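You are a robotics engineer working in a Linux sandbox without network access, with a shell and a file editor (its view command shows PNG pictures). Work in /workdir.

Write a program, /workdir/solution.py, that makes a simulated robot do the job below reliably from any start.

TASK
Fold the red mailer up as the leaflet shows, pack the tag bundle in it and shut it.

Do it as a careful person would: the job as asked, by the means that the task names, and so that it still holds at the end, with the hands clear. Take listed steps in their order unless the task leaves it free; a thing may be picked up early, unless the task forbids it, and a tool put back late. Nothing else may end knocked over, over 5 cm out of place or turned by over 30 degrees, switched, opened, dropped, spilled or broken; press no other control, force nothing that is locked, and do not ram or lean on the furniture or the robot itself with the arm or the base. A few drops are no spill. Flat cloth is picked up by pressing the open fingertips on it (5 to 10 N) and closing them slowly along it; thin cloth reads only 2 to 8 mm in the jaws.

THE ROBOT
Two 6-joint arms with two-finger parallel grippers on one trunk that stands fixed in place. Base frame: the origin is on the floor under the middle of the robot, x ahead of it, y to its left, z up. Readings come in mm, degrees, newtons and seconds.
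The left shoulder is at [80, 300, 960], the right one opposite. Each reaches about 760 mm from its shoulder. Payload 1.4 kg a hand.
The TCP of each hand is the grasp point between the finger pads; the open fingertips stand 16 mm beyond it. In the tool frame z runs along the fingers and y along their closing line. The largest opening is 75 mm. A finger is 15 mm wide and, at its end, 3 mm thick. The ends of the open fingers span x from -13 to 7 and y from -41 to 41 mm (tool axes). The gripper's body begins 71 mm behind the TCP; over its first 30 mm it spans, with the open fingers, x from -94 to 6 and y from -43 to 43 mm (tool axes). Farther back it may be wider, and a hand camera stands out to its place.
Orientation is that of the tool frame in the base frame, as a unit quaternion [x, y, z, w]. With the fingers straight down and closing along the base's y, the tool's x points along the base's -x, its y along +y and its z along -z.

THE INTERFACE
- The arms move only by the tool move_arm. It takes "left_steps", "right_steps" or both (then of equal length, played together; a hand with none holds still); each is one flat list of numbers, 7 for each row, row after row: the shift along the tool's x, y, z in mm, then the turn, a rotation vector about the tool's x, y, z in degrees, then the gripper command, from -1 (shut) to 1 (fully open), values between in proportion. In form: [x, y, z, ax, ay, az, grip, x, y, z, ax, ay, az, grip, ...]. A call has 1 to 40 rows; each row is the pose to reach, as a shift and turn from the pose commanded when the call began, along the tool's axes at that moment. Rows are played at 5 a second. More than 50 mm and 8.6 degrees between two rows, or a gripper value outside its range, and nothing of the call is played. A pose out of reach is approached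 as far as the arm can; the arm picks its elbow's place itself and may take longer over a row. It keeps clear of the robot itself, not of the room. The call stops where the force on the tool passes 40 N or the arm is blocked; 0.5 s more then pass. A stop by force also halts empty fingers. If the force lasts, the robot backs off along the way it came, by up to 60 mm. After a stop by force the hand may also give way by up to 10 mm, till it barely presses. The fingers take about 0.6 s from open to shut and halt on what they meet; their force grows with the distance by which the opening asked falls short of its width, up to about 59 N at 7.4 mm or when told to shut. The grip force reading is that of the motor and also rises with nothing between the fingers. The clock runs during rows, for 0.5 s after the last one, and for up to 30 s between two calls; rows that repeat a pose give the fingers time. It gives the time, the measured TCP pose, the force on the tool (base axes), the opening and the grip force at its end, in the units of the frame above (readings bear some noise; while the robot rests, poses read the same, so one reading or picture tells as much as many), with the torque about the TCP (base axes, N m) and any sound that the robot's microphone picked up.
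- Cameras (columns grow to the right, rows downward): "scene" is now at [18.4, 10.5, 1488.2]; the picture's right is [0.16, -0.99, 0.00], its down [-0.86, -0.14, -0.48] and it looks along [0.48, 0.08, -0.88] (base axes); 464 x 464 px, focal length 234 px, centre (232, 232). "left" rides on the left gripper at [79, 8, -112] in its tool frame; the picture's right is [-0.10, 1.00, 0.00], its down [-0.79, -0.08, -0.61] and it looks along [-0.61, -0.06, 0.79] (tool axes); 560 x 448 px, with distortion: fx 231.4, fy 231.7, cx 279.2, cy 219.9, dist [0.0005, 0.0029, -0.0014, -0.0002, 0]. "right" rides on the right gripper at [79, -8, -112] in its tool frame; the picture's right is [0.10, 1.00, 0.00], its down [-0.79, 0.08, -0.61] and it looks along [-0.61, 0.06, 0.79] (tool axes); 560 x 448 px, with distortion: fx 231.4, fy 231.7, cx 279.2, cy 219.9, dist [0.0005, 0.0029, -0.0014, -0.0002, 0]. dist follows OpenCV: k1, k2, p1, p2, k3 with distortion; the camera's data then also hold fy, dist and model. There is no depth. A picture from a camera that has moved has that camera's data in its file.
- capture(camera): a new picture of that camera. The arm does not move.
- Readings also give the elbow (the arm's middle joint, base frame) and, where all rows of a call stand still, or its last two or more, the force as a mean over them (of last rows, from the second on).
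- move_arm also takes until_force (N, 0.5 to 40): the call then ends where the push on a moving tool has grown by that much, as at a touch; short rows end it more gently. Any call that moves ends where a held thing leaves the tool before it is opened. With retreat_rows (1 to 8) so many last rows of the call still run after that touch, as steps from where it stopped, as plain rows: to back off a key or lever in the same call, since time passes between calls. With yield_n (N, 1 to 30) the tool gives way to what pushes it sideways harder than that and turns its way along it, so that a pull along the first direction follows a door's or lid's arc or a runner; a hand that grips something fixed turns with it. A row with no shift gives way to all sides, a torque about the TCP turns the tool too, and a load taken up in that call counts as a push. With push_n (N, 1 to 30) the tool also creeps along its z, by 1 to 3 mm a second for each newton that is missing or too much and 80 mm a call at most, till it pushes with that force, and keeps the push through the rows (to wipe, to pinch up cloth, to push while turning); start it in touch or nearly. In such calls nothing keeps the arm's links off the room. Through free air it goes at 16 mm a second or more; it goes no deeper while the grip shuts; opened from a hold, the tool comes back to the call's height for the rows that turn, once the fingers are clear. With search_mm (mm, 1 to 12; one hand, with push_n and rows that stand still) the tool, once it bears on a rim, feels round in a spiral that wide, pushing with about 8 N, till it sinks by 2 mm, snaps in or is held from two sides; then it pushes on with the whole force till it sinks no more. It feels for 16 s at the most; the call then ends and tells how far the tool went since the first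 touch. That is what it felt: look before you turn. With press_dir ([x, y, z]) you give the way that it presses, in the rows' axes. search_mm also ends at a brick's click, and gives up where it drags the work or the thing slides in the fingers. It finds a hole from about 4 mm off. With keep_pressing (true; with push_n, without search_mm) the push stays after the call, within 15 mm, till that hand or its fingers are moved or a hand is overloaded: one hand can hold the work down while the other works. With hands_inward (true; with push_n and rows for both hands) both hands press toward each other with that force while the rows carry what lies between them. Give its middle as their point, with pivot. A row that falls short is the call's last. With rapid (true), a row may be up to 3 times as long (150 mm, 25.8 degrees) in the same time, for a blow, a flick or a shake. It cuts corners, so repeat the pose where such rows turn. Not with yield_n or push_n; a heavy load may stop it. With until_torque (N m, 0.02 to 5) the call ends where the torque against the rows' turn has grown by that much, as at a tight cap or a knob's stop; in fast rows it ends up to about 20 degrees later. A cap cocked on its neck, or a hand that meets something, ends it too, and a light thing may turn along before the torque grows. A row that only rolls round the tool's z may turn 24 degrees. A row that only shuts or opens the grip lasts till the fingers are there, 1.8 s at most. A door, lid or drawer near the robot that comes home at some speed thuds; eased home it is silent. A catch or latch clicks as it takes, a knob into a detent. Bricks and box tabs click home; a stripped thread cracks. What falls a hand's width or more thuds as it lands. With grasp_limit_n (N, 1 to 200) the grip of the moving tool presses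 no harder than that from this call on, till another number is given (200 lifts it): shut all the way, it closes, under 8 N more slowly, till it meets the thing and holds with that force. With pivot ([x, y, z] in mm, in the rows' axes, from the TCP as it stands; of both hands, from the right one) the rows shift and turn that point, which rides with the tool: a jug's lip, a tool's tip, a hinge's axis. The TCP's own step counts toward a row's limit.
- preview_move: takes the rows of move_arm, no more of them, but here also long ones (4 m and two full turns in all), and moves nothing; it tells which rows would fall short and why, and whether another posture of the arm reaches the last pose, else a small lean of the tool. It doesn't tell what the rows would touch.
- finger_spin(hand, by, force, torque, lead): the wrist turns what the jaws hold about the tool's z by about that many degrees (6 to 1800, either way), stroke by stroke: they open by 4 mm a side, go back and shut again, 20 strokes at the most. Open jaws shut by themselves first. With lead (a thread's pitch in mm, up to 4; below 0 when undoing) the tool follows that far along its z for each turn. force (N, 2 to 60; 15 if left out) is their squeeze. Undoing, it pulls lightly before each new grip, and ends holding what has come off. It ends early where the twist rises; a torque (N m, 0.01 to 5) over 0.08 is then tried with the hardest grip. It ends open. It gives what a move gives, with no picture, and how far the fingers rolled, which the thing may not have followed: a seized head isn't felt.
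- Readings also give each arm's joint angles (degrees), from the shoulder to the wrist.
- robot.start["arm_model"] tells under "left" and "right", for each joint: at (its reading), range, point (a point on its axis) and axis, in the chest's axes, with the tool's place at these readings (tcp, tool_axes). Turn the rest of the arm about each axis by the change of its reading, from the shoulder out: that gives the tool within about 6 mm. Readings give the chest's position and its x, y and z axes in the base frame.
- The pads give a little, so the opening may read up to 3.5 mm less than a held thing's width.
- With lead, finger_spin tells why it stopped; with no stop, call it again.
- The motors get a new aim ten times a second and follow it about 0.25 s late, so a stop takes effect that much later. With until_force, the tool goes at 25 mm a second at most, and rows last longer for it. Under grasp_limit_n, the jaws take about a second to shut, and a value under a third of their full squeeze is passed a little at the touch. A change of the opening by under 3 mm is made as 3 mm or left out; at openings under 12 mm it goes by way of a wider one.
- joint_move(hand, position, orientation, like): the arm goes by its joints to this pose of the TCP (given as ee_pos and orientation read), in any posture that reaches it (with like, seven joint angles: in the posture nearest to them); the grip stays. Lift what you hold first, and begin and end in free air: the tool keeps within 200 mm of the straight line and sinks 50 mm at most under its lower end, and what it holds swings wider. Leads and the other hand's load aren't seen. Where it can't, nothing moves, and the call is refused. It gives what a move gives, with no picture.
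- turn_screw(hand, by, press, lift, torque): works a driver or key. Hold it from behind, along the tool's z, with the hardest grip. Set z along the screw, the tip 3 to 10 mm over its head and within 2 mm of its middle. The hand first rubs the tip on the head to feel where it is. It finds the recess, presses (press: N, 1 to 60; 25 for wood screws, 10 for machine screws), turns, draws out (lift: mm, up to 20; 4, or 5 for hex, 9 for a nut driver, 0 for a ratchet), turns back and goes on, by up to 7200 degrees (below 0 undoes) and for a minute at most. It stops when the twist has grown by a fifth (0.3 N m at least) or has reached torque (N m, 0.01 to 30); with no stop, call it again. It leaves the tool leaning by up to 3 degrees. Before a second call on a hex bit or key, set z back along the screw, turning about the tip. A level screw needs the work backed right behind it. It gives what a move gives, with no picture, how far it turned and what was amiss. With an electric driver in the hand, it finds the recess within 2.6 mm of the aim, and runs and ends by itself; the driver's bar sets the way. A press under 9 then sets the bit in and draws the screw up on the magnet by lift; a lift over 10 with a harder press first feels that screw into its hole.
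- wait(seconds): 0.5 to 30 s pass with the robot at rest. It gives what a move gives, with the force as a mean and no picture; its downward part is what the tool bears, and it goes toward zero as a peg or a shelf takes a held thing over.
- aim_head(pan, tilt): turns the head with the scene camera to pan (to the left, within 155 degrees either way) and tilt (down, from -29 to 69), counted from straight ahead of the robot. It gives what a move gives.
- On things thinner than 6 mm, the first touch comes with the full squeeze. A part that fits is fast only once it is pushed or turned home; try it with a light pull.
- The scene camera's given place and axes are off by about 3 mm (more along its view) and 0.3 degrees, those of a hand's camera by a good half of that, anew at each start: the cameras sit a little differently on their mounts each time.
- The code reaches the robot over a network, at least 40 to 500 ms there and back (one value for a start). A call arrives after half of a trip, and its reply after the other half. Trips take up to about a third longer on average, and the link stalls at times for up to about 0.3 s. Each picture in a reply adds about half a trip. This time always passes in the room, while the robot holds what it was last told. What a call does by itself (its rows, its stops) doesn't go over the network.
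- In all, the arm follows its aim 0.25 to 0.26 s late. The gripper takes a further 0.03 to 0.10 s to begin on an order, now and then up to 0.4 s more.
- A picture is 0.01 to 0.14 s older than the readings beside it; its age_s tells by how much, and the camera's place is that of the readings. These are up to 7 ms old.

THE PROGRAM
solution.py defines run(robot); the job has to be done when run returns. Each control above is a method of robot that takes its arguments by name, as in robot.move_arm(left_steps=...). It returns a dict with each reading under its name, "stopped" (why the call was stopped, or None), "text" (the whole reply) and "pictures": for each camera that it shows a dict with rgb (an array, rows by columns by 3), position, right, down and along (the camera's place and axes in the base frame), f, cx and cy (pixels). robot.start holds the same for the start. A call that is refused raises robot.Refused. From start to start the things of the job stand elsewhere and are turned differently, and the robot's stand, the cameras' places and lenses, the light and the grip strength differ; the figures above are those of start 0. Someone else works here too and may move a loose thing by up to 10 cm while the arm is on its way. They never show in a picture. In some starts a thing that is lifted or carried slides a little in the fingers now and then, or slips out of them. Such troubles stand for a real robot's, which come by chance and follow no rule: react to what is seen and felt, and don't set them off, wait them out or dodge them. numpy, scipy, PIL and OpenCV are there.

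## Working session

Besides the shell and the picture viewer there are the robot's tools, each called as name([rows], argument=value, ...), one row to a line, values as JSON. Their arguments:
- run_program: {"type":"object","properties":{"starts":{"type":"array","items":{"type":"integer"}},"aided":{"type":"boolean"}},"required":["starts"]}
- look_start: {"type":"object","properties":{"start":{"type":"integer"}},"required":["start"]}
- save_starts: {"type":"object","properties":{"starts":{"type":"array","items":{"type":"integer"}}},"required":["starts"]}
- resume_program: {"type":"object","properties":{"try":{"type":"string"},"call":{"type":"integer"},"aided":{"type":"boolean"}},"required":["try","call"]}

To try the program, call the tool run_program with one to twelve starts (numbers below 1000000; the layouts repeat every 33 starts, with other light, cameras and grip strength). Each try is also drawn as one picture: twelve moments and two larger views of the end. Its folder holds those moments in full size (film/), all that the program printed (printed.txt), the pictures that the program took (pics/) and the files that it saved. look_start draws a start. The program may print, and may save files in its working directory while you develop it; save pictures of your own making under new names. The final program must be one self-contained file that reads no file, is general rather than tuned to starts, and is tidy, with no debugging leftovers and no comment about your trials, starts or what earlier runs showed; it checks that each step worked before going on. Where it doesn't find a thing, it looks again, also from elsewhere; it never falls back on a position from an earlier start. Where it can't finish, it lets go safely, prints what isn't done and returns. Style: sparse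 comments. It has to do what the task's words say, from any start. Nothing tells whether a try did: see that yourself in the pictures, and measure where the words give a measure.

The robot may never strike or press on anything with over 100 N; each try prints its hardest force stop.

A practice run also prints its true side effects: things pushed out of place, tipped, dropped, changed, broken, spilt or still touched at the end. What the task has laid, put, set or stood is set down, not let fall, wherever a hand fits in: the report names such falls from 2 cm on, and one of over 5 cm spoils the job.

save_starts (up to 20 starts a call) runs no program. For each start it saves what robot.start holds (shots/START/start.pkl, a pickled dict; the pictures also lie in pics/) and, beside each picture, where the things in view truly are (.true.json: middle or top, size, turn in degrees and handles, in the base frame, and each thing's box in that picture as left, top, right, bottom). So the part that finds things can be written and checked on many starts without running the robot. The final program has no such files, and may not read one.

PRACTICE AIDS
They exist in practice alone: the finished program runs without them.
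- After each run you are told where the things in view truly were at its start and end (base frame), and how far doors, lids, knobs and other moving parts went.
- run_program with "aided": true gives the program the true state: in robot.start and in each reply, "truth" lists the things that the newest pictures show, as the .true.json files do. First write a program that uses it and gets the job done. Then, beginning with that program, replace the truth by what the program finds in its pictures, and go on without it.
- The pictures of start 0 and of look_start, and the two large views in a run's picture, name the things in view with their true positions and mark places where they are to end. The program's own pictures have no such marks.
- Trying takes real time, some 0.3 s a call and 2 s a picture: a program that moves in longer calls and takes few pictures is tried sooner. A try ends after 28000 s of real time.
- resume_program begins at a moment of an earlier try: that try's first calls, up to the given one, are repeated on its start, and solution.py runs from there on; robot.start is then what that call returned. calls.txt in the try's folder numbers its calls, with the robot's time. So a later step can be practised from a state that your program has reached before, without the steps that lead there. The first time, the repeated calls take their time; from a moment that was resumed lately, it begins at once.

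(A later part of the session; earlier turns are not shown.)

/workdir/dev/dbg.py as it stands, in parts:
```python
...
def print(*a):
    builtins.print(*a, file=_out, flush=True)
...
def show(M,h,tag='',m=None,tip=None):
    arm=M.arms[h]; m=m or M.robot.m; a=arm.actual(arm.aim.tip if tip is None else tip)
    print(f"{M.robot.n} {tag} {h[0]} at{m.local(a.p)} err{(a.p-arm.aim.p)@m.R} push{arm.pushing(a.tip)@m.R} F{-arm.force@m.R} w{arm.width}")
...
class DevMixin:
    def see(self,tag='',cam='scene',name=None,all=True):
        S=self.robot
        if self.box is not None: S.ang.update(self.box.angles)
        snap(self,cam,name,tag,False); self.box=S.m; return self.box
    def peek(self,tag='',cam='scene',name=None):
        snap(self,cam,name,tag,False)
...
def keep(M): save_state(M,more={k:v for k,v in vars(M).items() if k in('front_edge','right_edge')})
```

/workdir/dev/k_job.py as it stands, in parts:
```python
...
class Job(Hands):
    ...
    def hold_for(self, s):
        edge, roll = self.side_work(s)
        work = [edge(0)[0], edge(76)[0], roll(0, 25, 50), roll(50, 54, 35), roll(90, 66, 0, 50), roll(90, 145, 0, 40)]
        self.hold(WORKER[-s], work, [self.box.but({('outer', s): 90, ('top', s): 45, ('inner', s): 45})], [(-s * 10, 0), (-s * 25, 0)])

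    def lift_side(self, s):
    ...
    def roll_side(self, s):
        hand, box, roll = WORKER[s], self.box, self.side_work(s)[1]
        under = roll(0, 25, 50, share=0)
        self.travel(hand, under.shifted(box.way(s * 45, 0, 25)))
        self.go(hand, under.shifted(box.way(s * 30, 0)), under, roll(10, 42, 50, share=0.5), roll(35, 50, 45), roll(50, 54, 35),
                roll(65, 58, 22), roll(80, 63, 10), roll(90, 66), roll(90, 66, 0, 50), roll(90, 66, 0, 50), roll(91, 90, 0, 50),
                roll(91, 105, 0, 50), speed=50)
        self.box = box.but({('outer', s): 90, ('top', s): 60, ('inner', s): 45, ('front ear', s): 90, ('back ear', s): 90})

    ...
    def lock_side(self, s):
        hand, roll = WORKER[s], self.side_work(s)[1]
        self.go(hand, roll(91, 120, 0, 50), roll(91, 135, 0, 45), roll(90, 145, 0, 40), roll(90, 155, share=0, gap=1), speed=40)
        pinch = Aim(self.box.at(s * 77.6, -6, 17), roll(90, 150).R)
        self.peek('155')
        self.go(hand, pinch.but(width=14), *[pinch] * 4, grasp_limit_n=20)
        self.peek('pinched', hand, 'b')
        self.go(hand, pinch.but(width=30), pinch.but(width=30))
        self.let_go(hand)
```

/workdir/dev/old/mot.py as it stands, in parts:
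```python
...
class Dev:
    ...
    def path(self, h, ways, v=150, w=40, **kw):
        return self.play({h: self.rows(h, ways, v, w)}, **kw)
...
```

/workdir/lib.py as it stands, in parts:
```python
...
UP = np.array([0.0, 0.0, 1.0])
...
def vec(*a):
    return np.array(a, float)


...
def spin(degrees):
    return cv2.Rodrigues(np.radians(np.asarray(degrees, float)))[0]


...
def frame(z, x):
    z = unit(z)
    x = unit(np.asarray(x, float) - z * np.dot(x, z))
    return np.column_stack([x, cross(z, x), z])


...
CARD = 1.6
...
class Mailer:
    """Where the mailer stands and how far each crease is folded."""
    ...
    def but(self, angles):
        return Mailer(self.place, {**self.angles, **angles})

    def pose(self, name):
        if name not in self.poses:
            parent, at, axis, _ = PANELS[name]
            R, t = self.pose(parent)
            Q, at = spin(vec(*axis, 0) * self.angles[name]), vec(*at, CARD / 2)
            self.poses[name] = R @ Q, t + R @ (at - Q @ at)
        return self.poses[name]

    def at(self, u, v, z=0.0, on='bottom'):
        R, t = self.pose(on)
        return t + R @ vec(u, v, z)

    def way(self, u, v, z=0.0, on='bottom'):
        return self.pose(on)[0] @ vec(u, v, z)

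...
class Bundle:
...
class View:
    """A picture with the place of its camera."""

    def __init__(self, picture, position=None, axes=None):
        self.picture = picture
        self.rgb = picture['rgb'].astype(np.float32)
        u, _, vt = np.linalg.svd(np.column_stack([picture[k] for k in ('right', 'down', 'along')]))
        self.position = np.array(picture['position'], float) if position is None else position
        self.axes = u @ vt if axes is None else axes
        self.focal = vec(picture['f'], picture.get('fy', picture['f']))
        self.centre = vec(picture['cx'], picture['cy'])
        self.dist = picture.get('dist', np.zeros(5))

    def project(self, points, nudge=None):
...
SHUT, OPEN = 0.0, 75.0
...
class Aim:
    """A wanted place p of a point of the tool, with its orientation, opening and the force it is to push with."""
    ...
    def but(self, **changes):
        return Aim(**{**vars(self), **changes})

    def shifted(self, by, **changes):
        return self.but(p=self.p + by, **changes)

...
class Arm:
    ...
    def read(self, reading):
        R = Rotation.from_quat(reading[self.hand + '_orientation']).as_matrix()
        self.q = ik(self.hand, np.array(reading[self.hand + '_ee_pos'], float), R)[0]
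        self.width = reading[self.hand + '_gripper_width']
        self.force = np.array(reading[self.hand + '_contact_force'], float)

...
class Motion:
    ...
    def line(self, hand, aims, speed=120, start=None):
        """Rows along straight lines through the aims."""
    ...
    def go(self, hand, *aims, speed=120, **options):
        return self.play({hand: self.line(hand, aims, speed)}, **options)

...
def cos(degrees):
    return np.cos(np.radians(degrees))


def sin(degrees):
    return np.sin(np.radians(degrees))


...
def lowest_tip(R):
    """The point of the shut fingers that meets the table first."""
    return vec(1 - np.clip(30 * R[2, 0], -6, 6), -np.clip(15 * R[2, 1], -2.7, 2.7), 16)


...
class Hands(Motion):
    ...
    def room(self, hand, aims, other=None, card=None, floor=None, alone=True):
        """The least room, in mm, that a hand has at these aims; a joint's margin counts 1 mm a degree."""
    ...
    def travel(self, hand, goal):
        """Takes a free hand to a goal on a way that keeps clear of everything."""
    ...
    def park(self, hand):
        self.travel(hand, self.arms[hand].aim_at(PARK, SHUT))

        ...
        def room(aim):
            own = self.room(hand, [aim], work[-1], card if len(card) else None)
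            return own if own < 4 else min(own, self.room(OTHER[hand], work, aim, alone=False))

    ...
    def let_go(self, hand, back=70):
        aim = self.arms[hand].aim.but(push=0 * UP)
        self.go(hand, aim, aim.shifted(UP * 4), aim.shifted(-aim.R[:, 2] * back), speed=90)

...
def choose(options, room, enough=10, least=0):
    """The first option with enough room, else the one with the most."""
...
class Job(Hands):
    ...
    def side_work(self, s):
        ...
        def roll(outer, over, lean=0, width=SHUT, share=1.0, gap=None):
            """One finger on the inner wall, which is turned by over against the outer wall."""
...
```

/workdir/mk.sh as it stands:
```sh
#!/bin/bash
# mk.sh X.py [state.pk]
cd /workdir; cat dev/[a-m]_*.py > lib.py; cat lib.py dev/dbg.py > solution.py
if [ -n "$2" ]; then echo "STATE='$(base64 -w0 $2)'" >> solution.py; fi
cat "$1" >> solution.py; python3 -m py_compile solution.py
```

View /workdir/v/a.png

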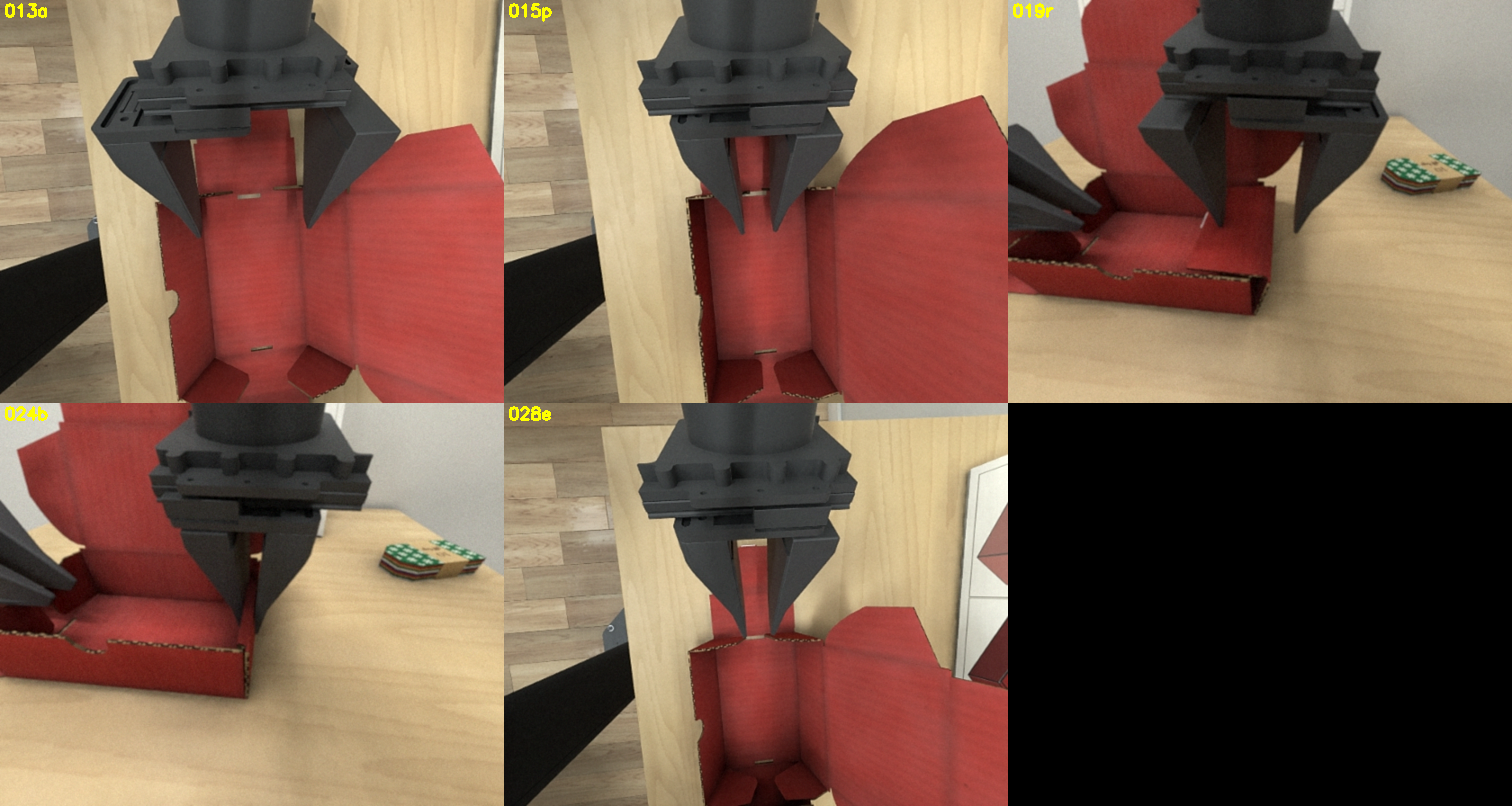

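```bash
cd /workdir; cat dev/ortho.py; cat > /tmp/z.py <<'E'
import sys; sys.path.insert(0,'/workdir')
from lib import *
import pickle
def rect(f,on,u0,u1,v0,v1,k=10,z=1.6):
    pic,d=pickle.load(open(f,'rb')); v=View(pic,d['position'],d['axes']); m=Mailer(d['place'],d['ang'])
    U,V=np.meshgrid(np.arange(u0,u1,1/k),np.arange(v1,v0,-1/k)); R,t=m.pose(on)
    px=v.project(np.stack([U,V,U*0+z],-1)@R.T+t).astype(np.float32)
    im=cv2.remap(pic['rgb'][:,:,::-1].copy(),px[...,0],px[...,1],cv2.INTER_CUBIC); im=cv2.convertScaleAbs(im,alpha=1.5)
    for u in range(int(u0),int(u1)):
        if u%5==0: cv2.line(im,(int((u-u0)*k),0),(int((u-u0)*k),14),(255,255,0),1); cv2.putText(im,str(u),(int((u-u0)*k)-10,28),0,0.35,(255,255,0),1)
    return im
r='/workdir/runs/045_start11/'
ims=[rect(r+'013a.pkl','bottom',-95,-55,-25,25),rect(r+'028e.pkl','bottom',-95,-55,-25,25),rect('/workdir/runs/044_start11/017a.pkl',('inner',1),155,195,-25,25,z=0),rect('/workdir/runs/044_start11/012r.pkl',('inner',1),155,195,-25,25,z=0)]
cv2.imwrite('/workdir/v/a.png',np.hstack(ims))
E
python3 /tmp/z.py
```

```text
import sys; sys.path.insert(0,'/workdir')
from lib import *
import pickle
def ortho(v,x0=150,x1=950,y0=-400,y1=600,s=0.5,z=740):
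    X,Y=np.meshgrid(np.arange(x1,x0,-1/s),np.arange(y1,y0,-1/s),indexing='ij')
    px=np.nan_to_num(v.project(np.stack([X,Y,X*0+z],-1)),nan=-9).astype(np.float32)
    im=cv2.remap(v.picture['rgb'][:,:,::-1].copy(),px[...,0],px[...,1],cv2.INTER_CUBIC); im=cv2.convertScaleAbs(im,alpha=1.4)
    for x in range(200,x1,100): k=int((x1-x)*s); im[k,::6]=(255,255,0); cv2.putText(im,str(x),(0,k),0,0.35,(0,255,255),1)
    for y in range(-300,y1,100): k=int((y1-y)*s); im[::6,k]=(255,255,0); cv2.putText(im,str(y),(k,10),0,0.35,(0,255,255),1)
    return im
if __name__=='__main__':
    ims=[]
    for i in sys.argv[1:]:
        im=ortho(View(pickle.load(open(f'shots/{i}/start.pkl','rb'))['pictures']['scene'])); cv2.putText(im,i,(440,390),0,0.7,(0,255,255),2); ims.append(im)
    while len(ims)%3: ims.append(ims[0]*0)
    cv2.imwrite('v/a.png',np.vstack([np.hstack(ims[i:i+3]) for i in range(0,len(ims),3)]))
```

View /workdir/v/a.png

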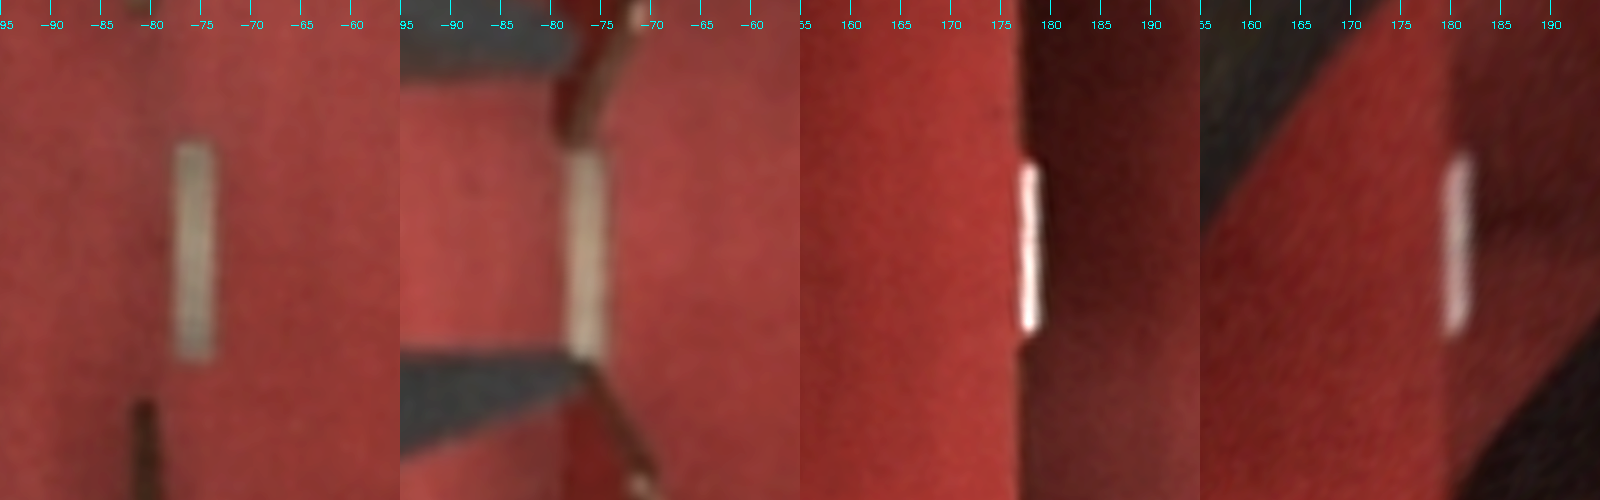

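```bash
cd /workdir; for r in 034 035; do echo == $r; sed -n '/^def main/,$p' runs/${r}_start11/solution.py | cut -c1-300; cut -c1-170 runs/${r}_start11/out.txt; done
```

```text
== 034
def main(M,S):
    m=M.see(); h='left'; s=-1
    E=M.arms[h].aim
    M.go(h,E.but(width=16),E.but(width=16)); M.peek('open')
    E=E.shifted(UP*8); M.go(h,E.but(width=16)); M.go(h,E,E,E,E,E,E,grasp_limit_n=3); show(M,h,'light'); M.peek()
    for dz in (3,6,9,12,15,18):
        M.go(h,E.shifted(-UP*dz),speed=30); show(M,h,dz); M.peek()
    M.go(h,E.shifted(-UP*18,width=30),E.shifted(-UP*15,width=30)); M.let_go(h); M.peek('','left','f')
      [314.4 102.6 -93.4]  Lfe=90 Lt=72 Lo=90 Li=108 front=62 Lbe=90 back=60 lid=-19 Rbe=-1
     open [314.4 102.5 -93.5]  Lfe=89 Lt=67 Lo=89 Li=101 front=62 Lbe=89 back=60 lid=-19 Rbe=-1
5 light l at[-77.5  -5.3  24. ] err[ 0.2  0.6 -1. ] push[-0.1 -1.1  4.1] F[-0.4 -3.7 -0.6] w6.1
      [314.4 102.5 -93.4]  Lfe=90 Lt=67 Lo=90 Li=113 front=62 Lbe=90 back=60 lid=-19 Rbe=-1
7 3 l at[-78.2  -5.6  23.1] err[-0.5  0.3  1.1] push[ 0.7 -0.  -5.7] F[ 1.3  1.8 -9.6] w6.5
      [314.4 102.5 -93.4]  Lfe=90 Lt=67 Lo=90 Li=113 front=62 Lbe=90 back=60 lid=-19 Rbe=-1
9 6 l at[-78.5  -4.8  20.7] err[-0.9  1.1  1.7] push[ 0.6  0.6 -7.8] F[ 1.6  4.4 -7.7] w6.5
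      [314.4 102.5 -93.4]  Lfe=90 Lt=66 Lo=90 Li=114 front=62 Lbe=90 back=60 lid=-19 Rbe=-1
11 9 l at[-78.4  -4.8  17.4] err[-0.8  1.1  1.4] push[ 0.5  0.3 -6.9] F[ 0.   1.  -8.8] w6.5
      [314.3 102.5 -93.5]  Lfe=90 Lt=66 Lo=90 Li=114 front=62 Lbe=90 back=60 lid=-19 Rbe=-1
13 12 l at[-78.4  -4.7  14.3] err[-0.7  1.2  1.3] push[ 0.5  0.1 -6.7] F[ 0.8  0.4 -9.8] w6.5
      [314.3 102.5 -93.5]  Lfe=90 Lt=66 Lo=90 Li=114 front=62 Lbe=90 back=60 lid=-19 Rbe=-1
15 15 l at[-78.2  -4.3  12. ] err[-0.5  1.6  2. ] push[ 0.8  0.5 -9.8] F[ 1.4  1.9 -8.3] w6.1
      [314.3 102.5 -93.5]  Lfe=90 Lt=66 Lo=90 Li=114 front=62 Lbe=90 back=60 lid=-19 Rbe=-1
17 18 l at[-78.1  -4.2   8.8] err[-0.5  1.7  1.8] push[ 0.9  0.2 -8.9] F[  0.6   1.5 -10.2] w6.5
      [314.3 102.5 -93.5]  Lfe=90 Lt=66 Lo=90 Li=114 front=62 Lbe=90 back=60 lid=-19 Rbe=-1
      [314.3 102.6 -93.5]  Lfe=63 Lt=39 Lo=46 Li=68 front=62 Lbe=62 back=60 lid=-19 Rbe=-1
== 035
def main(M,S):
    m=M.see(); h='right'; s=1
    M.let_go(h); ears(M,h,s,[('front ear',-1),('back ear',1)]); m=M.box; keep(M)
    R=frame(m.way(-s*sin(42),0,-cos(42)),m.way(-s,0)); e=(m.angles['front ear',s]+m.angles['back ear',s])/2
    def ski(a,f=0):
        p=m.local(m.but({'front':a,('front ear',s):e}).at(s*(EAR+36),-WALL-32.7,0.8,('front ear',s)))
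        return Aim(m.at(p[0],0,p[2]),R,min(75,2*abs(p[1])-5),-UP*f,vec(-20,0,0))
    a0=min(m.angles['front'],m.angles['back']); A=ski(a0); print(m.local(A.p),A.width,M.room(h,[A,ski(90)]),M.gaps)
    M.travel(h,A.shifted(UP*30)); M.go(h,A.shifted(UP*3),ski(a0,6),speed=50); show(M,h,'touch'); M.peek('',h,'a')
    for a in (70,80,86,92):
        M.go(h,ski(a,10),speed=40); show(M,h,a); M.peek('',h,'b')
    keep(M); E=M.arms['left'].aim
    M.go('left',E.but(width=30),E.but(width=30)); M.peek('open','left','c'); M.let_go('left'); M.let_go(h); M.peek('','left','f')
      [314.4 102.6 -93.4]  Lfe=90 Lt=72 Lo=90 Li=108 front=62 Lbe=90 back=60 lid=-19 Rbe=-1
   ! 3 ["right hand out of reach, approached as far as the arm can: row 2 (row 2: the arm would meet the robot's body; short by 3.0 mm and 3.0 degrees)"]
   ! 4 ["right hand out of reach, approached as far as the arm can: row 1 (row 1: the arm would meet the robot's body; short by 5.0 mm and 6.0 degrees)"]
Traceback (most recent call last):
  File "solution.py", line 823, in run
    main(M,S)
    ~~~~^^^^^
  File "solution.py", line 858, in main
    M.let_go(h); ears(M,h,s,[('front ear',-1),('back ear',1)]); m=M.box; keep(M)
                 ~~~~^^^^^^^^^^^^^^^^^^^^^^^^^^^^^^^^^^^^^^^^^
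  File "solution.py", line 836, in ears
    e0=m.angles[n]-25; A=ear(e0,False); M.travel(h,A.shifted(-R[:,2]*40)); M.go(h,A); M.play({h:[ear(e) for e in np.arange(e0+10,126,9)]})
                                                                                      ~~~~~~^^^^^^^^^^^^^^^^^^^^^^^^^^^^^^^^^^^^^^^^^^^^^^
  File "solution.py", line 422, in play
    reply = self.robot.move_arm(**steps, **options)
  File "solution.py", line 750, in call
    r=getattr(self.robot,name)(**kw); self.n+=1
Refused: row 1 steps farther than a row can; nothing moved

[-21.2 108.3  88.4 113.2 -13.7  31.6  39.8  10.1 263.6]
```

```bash
cd /workdir; cat > dev/x1.py <<'E'
def main(M,S):
    s=1; hand='right'; roll=M.side_work(s)[1]; h=hand
    M.go(hand, roll(91, 120, 0, 50), roll(91, 135, 0, 45), roll(90, 145, 0, 40), roll(90, 155, share=0, gap=1), speed=40); M.peek('155')
    E=Aim(M.box.at(s * 77.6, -6, 21), roll(90, 150).R)
    M.go(h,E.but(width=14),*[E]*6,grasp_limit_n=5); show(M,h,'light'); M.peek()
    for dz in (4,8,12):
        M.go(h,E.shifted(-UP*dz),speed=30); show(M,h,dz); M.peek()
    E=E.shifted(-UP*10); keep(M)
    M.go(h,*[E]*4,grasp_limit_n=50); show(M,h,'firm'); M.peek()
    M.go(h,E.but(push=-UP*25),E.but(push=-UP*25),speed=30); show(M,h,'down'); M.peek()
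    for du in (6,-6):
        M.go(h,E.but(push=M.box.way(du,0,-5)),speed=30); show(M,h,du); M.peek()
    M.go(h,E,E.but(width=30),E.but(width=30)); M.peek('open',h,'o')
E
./mk.sh dev/x1.py runs/045_start11/state20.pk
```

```text
(no output)
```

resume_program(try="045_start11", call=176, aided=true)

```text
start 11: the program ran to its end; ended at 371 s after 20 calls; force stops 0; side effects: tag mailer left front ear is still touched; tag mailer left back ear is still touched; picture: runs/046_start11/film.png
truly, at the start (base frame, mm): red mailer middle [410.0, -9.0, 741.0], turned -77.0 degrees; tag bundle middle [531.0, -178.0, 751.0], turned 91.0 degrees; red mailer inside top [414.0, -8.0, 742.0], turned -77.0 degrees; red mailer left front ear middle [323.0, 72.0, 741.0], turned to -0.0 degrees (shut 90.0, open 0.0); red mailer left wall top middle [382.0, 118.0, 741.0], turned to -0.0 degrees (shut 90.0, open 0.0); red mailer left outer wall middle [388.0, 93.0, 741.0], turned to -0.0 degrees (shut 90.0, open 0.0); red mailer left inner wall middle [376.0, 143.0, 741.0], turned to 0.0 degrees (shut 90.0, open 0.0); red mailer front wall middle [343.0, -24.0, 741.0], turned to 0.0 degrees (shut 90.0, open 0.0); red mailer left back ear middle [455.0, 101.0, 741.0], turned to 0.0 degrees (shut 90.0, open 0.0); red mailer back wall middle [478.0, 6.0, 741.0], turned to -0.0 degrees (shut 90.0, open 0.0); red mailer left lid wing middle [527.0, 109.0, 741.0], turned to 0.0 degrees (shut 90.0, open 0.0); red mailer right front ear middle [365.0, -119.0, 741.0], turned to -0.0 degrees (shut 90.0, open 0.0); red mailer lid middle [545.0, 21.0, 741.0], turned to -0.0 degrees (shut 90.0, open 0.0); red mailer right outer wall middle [433.0, -111.0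, 741.0], turned to -0.0 degrees (shut 90.0, open 0.0); red mailer right back ear middle [498.0, -90.0, 741.0], turned to 0.0 degrees (shut 90.0, open 0.0); red mailer right wall top middle [439.0, -136.0, 741.0], turned to -0.0 degrees (shut 90.0, open 0.0)
truly, at the end (base frame, mm): red mailer middle [412.0, 102.0, 741.0], turned -90.0 degrees; tag bundle middle [558.0, -178.0, 751.0], turned 108.0 degrees; red mailer inside top [416.0, 102.0, 742.0], turned -90.0 degrees; red mailer right outer wall middle [412.0, 21.0, 765.0], turned to 89.4 degrees (shut 90.0, open 0.0); red mailer right inner wall middle [412.0, 26.0, 765.0], turned to 91.9 degrees (shut 90.0, open 0.0); red mailer right front ear middle [385.0, 24.0, 763.0], turned to 89.3 degrees (shut 90.0, open 0.0); red mailer right wall top middle [412.0, 23.0, 788.0], turned to 87.2 degrees (shut 90.0, open 0.0); red mailer left front ear middle [385.0, 181.0, 763.0], turned to 87.4 degrees (shut 90.0, open 0.0); red mailer left back ear middle [441.0, 182.0, 765.0], turned to 85.8 degrees (shut 90.0, open 0.0); red mailer left outer wall middle [412.0, 207.0, 741.0], turned to 1.0 degrees (shut 90.0, open 0.0); red mailer left wall top middle [411.0, 233.0, 742.0], turned to -0.0 degrees (shut 90.0, open 0.0); red mailer left lid wing middle [480.0, 192.0, 831.0], turned to 0.1 degrees (shut 90.0, open 0.0); red mailer front wall middle [365.0, 102.0, 764.0], turned to 89.2 degrees (shut 90.0, open 0.0); red mailer back wall middle [460.0, 102.0, 764.0], turned to 84.0 degrees (shut 90.0, open 0.0); red mailer left inner wall middle [411.0, 258.0, 742.0], turned to -0.0 degrees (shut 90.0, open 0.0); red mailer right lid wing middle [480.0, 13.0, 831.0], turned to 0.1 degrees (shut 90.0, open 0.0)
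truly, parts that move: red mailer left front ear turns from 90 (shut) to 0 (open) degrees: -0 at the start, -0 to 89.6 on the way, 87.4 at the end; red mailer left wall top turns from 90 (shut) to 0 (open) degrees: -0 at the start, -0 to -0 on the way, -0 at the end; red mailer left outer wall turns from 90 (shut) to 0 (open) degrees: -0 at the start, -0 to 1 on the way, 1 at the end; red mailer left inner wall turns from 90 (shut) to 0 (open) degrees: 0 at the start, 0 to 0 on the way, -0 at the end; red mailer front wall turns from 90 (shut) to 0 (open) degrees: 0 at the start, 0 to 89.2 on the way, 89.2 at the end; red mailer left back ear turns from 90 (shut) to 0 (open) degrees: 0 at the start, 0 to 87.6 on the way, 85.8 at the end; red mailer back wall turns from 90 (shut) to 0 (open) degrees: -0 at the start, -0 to 84 on the way, 84 at the end; red mailer left lid wing turns from 90 (shut) to 0 (open) degrees: 0 at the start, 0 to 0.1 on the way, 0.1 at the end
```

```bash
cd /workdir; ./o
```

```text
runs/046_start11
     155 [411.9 102.1 -89.7]  front=89 back=84 lid=-15 tuck=1
3 light r at[75.6 -5.4 21.6] err[-0.4  1.8  0.6] push[ 0.5 -0.5 -1.2] F[ 3.4 -3.5 -1.5] w8.3
      [411.9 102.1 -89.8]  Lo=1 front=89 back=84 lid=-15 tuck=1
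5 4 r at[75.7 -6.  21.2] err[-0.2  1.2  4.2] push[-0.2  0.1 -6. ] F[ 0.7 -1.7 -6.7] w8.3
      [411.9 102.1 -89.8]  Lo=1 front=89 back=84 lid=-15 tuck=1
7 8 r at[76.5 -6.6 15.9] err[0.5 0.5 2.9] push[-0.6 -0.  -4.2] F[-4.5  4.9 -5.5] w6.1
      [411.8 102.1 -89.8]  Lo=1 front=89 back=84 lid=-16 tuck=1
   ! 9 ['heard: click']
9 12 r at[77.1 -6.1 14.1] err[1.1 1.1 5.1] push[-1.   0.2 -7.2] F[-4.1  2.8 -7. ] w6.5
      [411.8 102.1 -89.8]  Lo=1 front=89 back=84 lid=-16 tuck=1
STATE 10
11 firm r at[76.9 -6.1 14.1] err[0.9 1.1 3.1] push[-0.7  0.  -4.3] F[-3.3  3.2 -5.5] w5.8
      [411.9 102.1 -89.8]  Lo=1 front=89 back=84 lid=-16 tuck=1
13 down r at[78.3 -7.1 12.2] err[2.3 0.1 1.2] push[ -0.3  -0.6 -27.5] F[  0.6  -1.6 -26.8] w5.8
      [411.8 102.1 -89.8]  Lo=1 front=89 back=84 lid=-16 tuck=1
15 6 r at[77.4 -4.1 14.5] err[1.4 3.1 3.5] push[  5.6  -0.7 -10.2] F[  5.4  -3.8 -10. ] w5.8
      [411.9 102.1 -89.7]  Lo=1 front=89 back=84 lid=-16 tuck=1
17 -6 r at[78.6 -8.  14. ] err[ 2.7 -0.7  3. ] push[ -7.4  -0.4 -10.1] F[-9.1  4.8 -8.1] w5.8
      [411.9 102.1 -89.7]  Lo=1 front=89 back=84 lid=-16 tuck=1
     open [411.8 102.3 -89.8]  Ro=89 Ri=92 Rfe=89 Rt=87 Lfe=87 Lbe=86 Lo=1 front=89 back=84
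```

```bash
cd /workdir
python3 - <<'E'
s=open('dev/k_job.py').read()
a=s.index("        pinch = Aim(self.box.at(s * 77.6")
s=s[:a]+'''        pinch = Aim(self.box.at(s * 77.6, -6, 22), roll(90, 150).R)
        self.peek('155', hand)
        self.heard = ''
        self.go(hand, pinch.but(width=14), *[pinch] * 7, grasp_limit_n=5)
        self.go(hand, pinch.shifted(-UP * 15), speed=15)
        self.go(hand, *[pinch.shifted(-UP * 10, width=24)] * 3, grasp_limit_n=200)
        self.peek('pinched', hand, 'b')
        self.let_go(hand)
        self.box = self.box.but({(name, s): 90 for name in ('outer', 'top', 'inner')})
        return 'click' in self.heard

    def bundle_grips(self):
        """Pairs of grasp and drop-off that the right arm reaches."""
        bundle, box = self.bundle, self.box
        for tilt in (0, 10, 20, 30, 40):
            for turn in (0, 180):
                for flip in (1, -1):
                    R = frame(vec(-sin(tilt), 0, -cos(tilt)), vec(flip, 0, 0))
                    tip, p = lowest_tip(R) * (1, 0, 1), vec(-8 * sin(tilt), 0, 5)
                    yield (Aim(bundle.origin + bundle.R @ spin([0, 0, turn]) @ p, bundle.R @ spin([0, 0, turn]) @ R, OPEN, tip=tip),
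                           Aim(box.at(*p + (0, 2, CARD)), box.R @ R, SHUT, tip=tip))

    def pack(self):
        hand = 'right'
        grasp, put = choose(self.bundle_grips(), lambda g: self.room(hand, [x.shifted(UP * up) for x in g for up in (0, 65)]), 5)
        self.travel(hand, grasp.shifted(UP * 60))
        self.peek('over', hand, 'g')
        self.bundle = Bundle([*self.robot.bundle['centre'][:2], self.robot.bundle['yaw']])
        grasp, put = choose(self.bundle_grips(), lambda g: self.room(hand, [x.shifted(UP * up) for x in g for up in (0, 65)]), 5)
        self.go(hand, grasp.shifted(UP * 40), grasp, speed=80)
        grasp = grasp.but(width=SHUT)
        self.go(hand, *[grasp] * 6, grasp_limit_n=20)
        show(self, hand, 'grasped')
        self.go(hand, grasp.shifted(UP * 62), put.shifted(UP * 62), speed=120)
        show(self, hand, 'carried')
        self.peek('over', hand, 'g')
        self.go(hand, put.shifted(UP * 6), put.but(push=-UP * 3), speed=50)
        self.go(hand, *[put.but(width=62)] * 3, put.shifted(UP * 70, width=62), speed=80)
        self.bundle = None
'''
s=s.replace("""roll(65, 58, 22), roll(80, 63, 10), roll(90, 66), roll(90, 66, 0, 50), roll(90, 66, 0, 50), roll(91, 90, 0, 50),
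                roll(91, 105, 0, 50), speed=50)""","""roll(65, 60, 22, 25), roll(78, 68, 10, 45), roll(85, 80, 0, 50), roll(88, 105, 0, 50), speed=45)""")
s=s.replace("roll(35, 50, 45), roll(50, 54, 35),","roll(35, 50, 45), roll(50, 54, 35),")
s=s.replace("self.go(hand, roll(91, 120, 0, 50), roll(91, 135, 0, 45)","self.go(hand, roll(90, 120, 0, 50), roll(90, 135, 0, 45)")
open('dev/k_job.py','w').write(s)
E
cat > dev/x1.py <<'E'
def main(M,S):
    h='right'; E=M.arms[h].aim; M.box=M.box.but({(n,1):90 for n in ('outer','top','inner')})
    M.go(h,*[E.but(width=24)]*3,grasp_limit_n=200); M.let_go(h); M.let_go('left'); M.see('free','left'); M.see(); keep(M)
    M.hold_for(-1); M.lift_side(-1); M.roll_side(-1); M.peek('raised','left','r'); print(M.lock_side(-1)); M.let_go('right'); M.see('','right','e'); M.park('left'); M.see(); keep(M)
    M.pack(); M.peek('packed','right','p'); print(S.bundle); M.park('right'); M.see(); keep(M)
E
./mk.sh dev/x1.py runs/046_start11/state10.pk
```

```text
(no output)
```

resume_program(try="046_start11", call=186, aided=true)

```text
start 11: the program ran to its end; ended at 463 s after 53 calls; force stops 0; side effects: none; picture: runs/047_start11/film.png
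truly, at the start (base frame, mm): red mailer middle [410.0, -9.0, 741.0], turned -77.0 degrees; tag bundle middle [531.0, -178.0, 751.0], turned 91.0 degrees; red mailer inside top [414.0, -8.0, 742.0], turned -77.0 degrees; red mailer left front ear middle [323.0, 72.0, 741.0], turned to -0.0 degrees (shut 90.0, open 0.0); red mailer left wall top middle [382.0, 118.0, 741.0], turned to -0.0 degrees (shut 90.0, open 0.0); red mailer left outer wall middle [388.0, 93.0, 741.0], turned to -0.0 degrees (shut 90.0, open 0.0); red mailer left inner wall middle [376.0, 143.0, 741.0], turned to 0.0 degrees (shut 90.0, open 0.0); red mailer front wall middle [343.0, -24.0, 741.0], turned to 0.0 degrees (shut 90.0, open 0.0); red mailer left back ear middle [455.0, 101.0, 741.0], turned to 0.0 degrees (shut 90.0, open 0.0); red mailer back wall middle [478.0, 6.0, 741.0], turned to -0.0 degrees (shut 90.0, open 0.0); red mailer left lid wing middle [527.0, 109.0, 741.0], turned to 0.0 degrees (shut 90.0, open 0.0); red mailer right front ear middle [365.0, -119.0, 741.0], turned to -0.0 degrees (shut 90.0, open 0.0); red mailer lid middle [545.0, 21.0, 741.0], turned to -0.0 degrees (shut 90.0, open 0.0); red mailer right outer wall middle [433.0, -111.0, 741.0], turned to -0.0 degrees (shut 90.0, open 0.0); red mailer right back ear middle [498.0, -90.0, 741.0], turned to 0.0 degrees (shut 90.0, open 0.0); red mailer right wall top middle [439.0, -136.0, 741.0], turned to -0.0 degrees (shut 90.0, open 0.0)
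truly, at the end (base frame, mm): red mailer middle [333.0, 234.0, 741.0], turned -136.0 degrees; tag bundle middle [423.0, 93.0, 751.0], turned -100.0 degrees; red mailer inside top [336.0, 231.0, 742.0], turned -136.0 degrees; red mailer left inner wall middle [400.0, 297.0, 795.0], turned to 35.7 degrees (shut 90.0, open 0.0); red mailer left front ear middle [372.0, 308.0, 763.0], turned to 85.8 degrees (shut 90.0, open 0.0); red mailer front wall middle [301.0, 267.0, 764.0], turned to 89.0 degrees (shut 90.0, open 0.0); red mailer left wall top middle [413.0, 310.0, 779.0], turned to 57.7 degrees (shut 90.0, open 0.0); red mailer left lid wing middle [433.0, 255.0, 835.0], turned to 29.7 degrees (shut 90.0, open 0.0); red mailer left outer wall middle [403.0, 300.0, 759.0], turned to 49.5 degrees (shut 90.0, open 0.0); red mailer left back ear middle [410.0, 269.0, 763.0], turned to 85.5 degrees (shut 90.0, open 0.0); red mailer tuck flap middle [389.0, 175.0, 893.0], turned to 1.1 degrees (shut 90.0, open 0.0); red mailer lid middle [375.0, 189.0, 831.0], turned to -17.2 degrees (shut 90.0, open 0.0); red mailer right wall top middle [276.0, 180.0, 788.0], turned to 86.5 degrees (shut 90.0, open 0.0); red mailer right inner wall middle [278.0, 182.0, 765.0], turned to 92.6 degrees (shut 90.0, open 0.0); red mailer back wall middle [365.0, 200.0, 765.0], turned to 88.7 degrees (shut 90.0, open 0.0); red mailer right outer wall middle [275.0, 178.0, 765.0], turned to 89.4 degrees (shut 90.0, open 0.0)
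truly, parts that move: red mailer left front ear turns from 90 (shut) to 0 (open) degrees: -0 at the start, -0 to 90 on the way, 85.8 at the end; red mailer left wall top turns from 90 (shut) to 0 (open) degrees: -0 at the start, -0.1 to 100.2 on the way, 57.7 at the end; red mailer left outer wall turns from 90 (shut) to 0 (open) degrees: -0 at the start, -0 to 90.5 on the way, 49.5 at the end; red mailer left inner wall turns from 90 (shut) to 0 (open) degrees: 0 at the start, 0 to 71.4 on the way, 35.7 at the end; red mailer front wall turns from 90 (shut) to 0 (open) degrees: 0 at the start, 0 to 89.2 on the way, 89 at the end; red mailer left back ear turns from 90 (shut) to 0 (open) degrees: 0 at the start, 0 to 90 on the way, 85.5 at the end; red mailer back wall turns from 90 (shut) to 0 (open) degrees: -0 at the start, -0 to 88.7 on the way, 88.7 at the end; red mailer left lid wing turns from 90 (shut) to 0 (open) degrees: 0 at the start, 0 to 71.4 on the way, 29.7 at the end
```

```bash
cd /workdir; ./o; python3 sheet.py last '0*' -c 3 -s 0.9
```

```text
runs/047_start11
     free [411.6 102.3 -89.8]  Rt=87 Rfe=89 Ri=92 Ro=89 Rbe=89 Lfe=85 Lbe=84 Lo=1 front=89
      [411.6 102.3 -89.8]  Rt=87 Rfe=89 Ri=92 Ro=89 Rbe=89 Lfe=85 Lbe=84 Lo=1 front=89
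STATE 5
      [415.7  99.7 -93.3]  Ri=92 Ro=89 front=89 Rfe=89 back=88 Rbe=89 Rt=87 Lfe=85 lid=-16 Lbe=84
      [421.7  96.  -98.5]  Ri=92 Ro=89 front=89 Rfe=89 back=88 Rbe=89 Rt=87 Lfe=85 lid=-17 Lbe=84
      [423.1  95.1 -99.9]  Ri=93 Ro=89 front=89 Rfe=89 back=88 Rbe=89 Rt=87 Lfe=85 Lbe=84 lid=-17
      [423.   95.  -99.9]  Ri=93 Ro=89 front=89 Rfe=89 back=88 Rbe=89 Rt=87 Li=5 Lt=20 Lfe=85 Lbe=84 Lw=35
     raised [423.   95.1 -99.9]  Lt=87 Li=15 Lo=90 Lfe=90 Ri=93 Lbe=90 Ro=89 front=89 Rfe=89 back=88 Rt=86 Lw=31 lid=-17
     155 [423.   95.1 -99.9]  Lt=100 Lo=89 Li=62 Lfe=89 Lbe=89 Ri=93 Ro=89 front=89 Rfe=89 back=87 Rt=86 Lw=64 lid=-30
     pinched [423.1  95.1 -99.9]  Lbe=89 Lo=89 Li=67 Lt=97 Lfe=89 Ri=93 Ro=89 front=89 Rfe=89 back=88 Rt=86 Lw=58 lid=-49
False
      [422.4  96.7 -99.9]  Rt=86 Li=36 Ri=93 Ro=89 Lt=58 Lfe=86 Lw=36 Lo=51 Lbe=86 front=89 lid=-21 back=88 tuck=1
      [422.4  96.7 -99.9]  Rt=86 Ri=93 Ro=89 front=89 lid=-21 back=88 tuck=1 Lfe=86 Li=36 Lbe=86 Lw=36 Lo=51 Lt=58
STATE 42
     over [422.3  96.8 -99.9]  Ri=93 tuck=1 lid=-21 back=88 front=89 Lw=36 Lbe=86 Li=36 Lfe=86 Lo=51 Lt=58
46 grasped r at[250.6 182.5   1.9] err[-0.4 -0.2 -3.1] push[ 0.1 -0.8  2.8] F[-2.5  4.7  0.2] w54.4
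47 carried r at[ 27.8 159.8  68.5] err[ 1.3  1.2 -0.1] push[-0.2 -1.  -1.3] F[-5.4 -1.2  0. ] w54.4
     over [ 334.2  233.1 -136.1]  lid=-19 tuck=1 back=88 Rbe=89 Lw=33 Ri=93 Ro=89 Lbe=86 Li=36 Lo=50 Lt=58 front=89
     packed [ 333.4  234.  -136.3]  lid=-17 tuck=1 back=89 Lw=30 Rbe=89 Ri=93 Ro=89 Lbe=86 Li=36 Lo=50 Lt=58 front=89
{'name': 'tag bundle', 'centre': [423.0, 93.0, 751.0], 'size': [105.0, 55.0, 22.0], 'yaw': -100.0, 'tilt': 0, 'foot_top_z': [740.0, 762.0]}
      [ 333.3  233.9 -136.4]  Li=36 Lfe=86 front=89 Lt=58 Lw=30 Lo=50 Lbe=86 tuck=1 lid=-17 Rt=86 Ri=93 back=89 Ro=89
Traceback (most recent call last):
  File "solution.py", line 1106, in run
    main(M,S)
    ~~~~^^^^^
  File "solution.py", line 1115, in main
    M.pack(); M.peek('packed','right','p'); print(S.bundle); M.park('right'); M.see(); keep(M)
                                                                                       ~~~~^^^
  File "solution.py", line 1109, in keep
    def keep(M): save_state(M,more={k:v for k,v in vars(M).items() if k in('front_edge','right_edge')})
                 ~~~~~~~~~~^^^^^^^^^^^^^^^^^^^^^^^^^^^^^^^^^^^^^^^^^^^^^^^^^^^^^^^^^^^^^^^^^^^^^^^^^^^^
  File "solution.py", line 1048, in save_state
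    pickle.dump(dict(arms={h:(a.cal,a.sent,vars(a.aim)) for h,a in M.arms.items()},ang=M.box.angles,place=M.box.place,bundle=M.bundle.place,**more),open(f'state{M.robot.n}.pk','wb')); print('STATE',M.robot.n)
                                                                                                                             ^^^^^^^^^^^^^^
AttributeError: 'NoneType' object has no attribute 'place'

[ 18.4 371.1 208.8 297.5 132.8 236.1 108.6  19.4  72.1]
```

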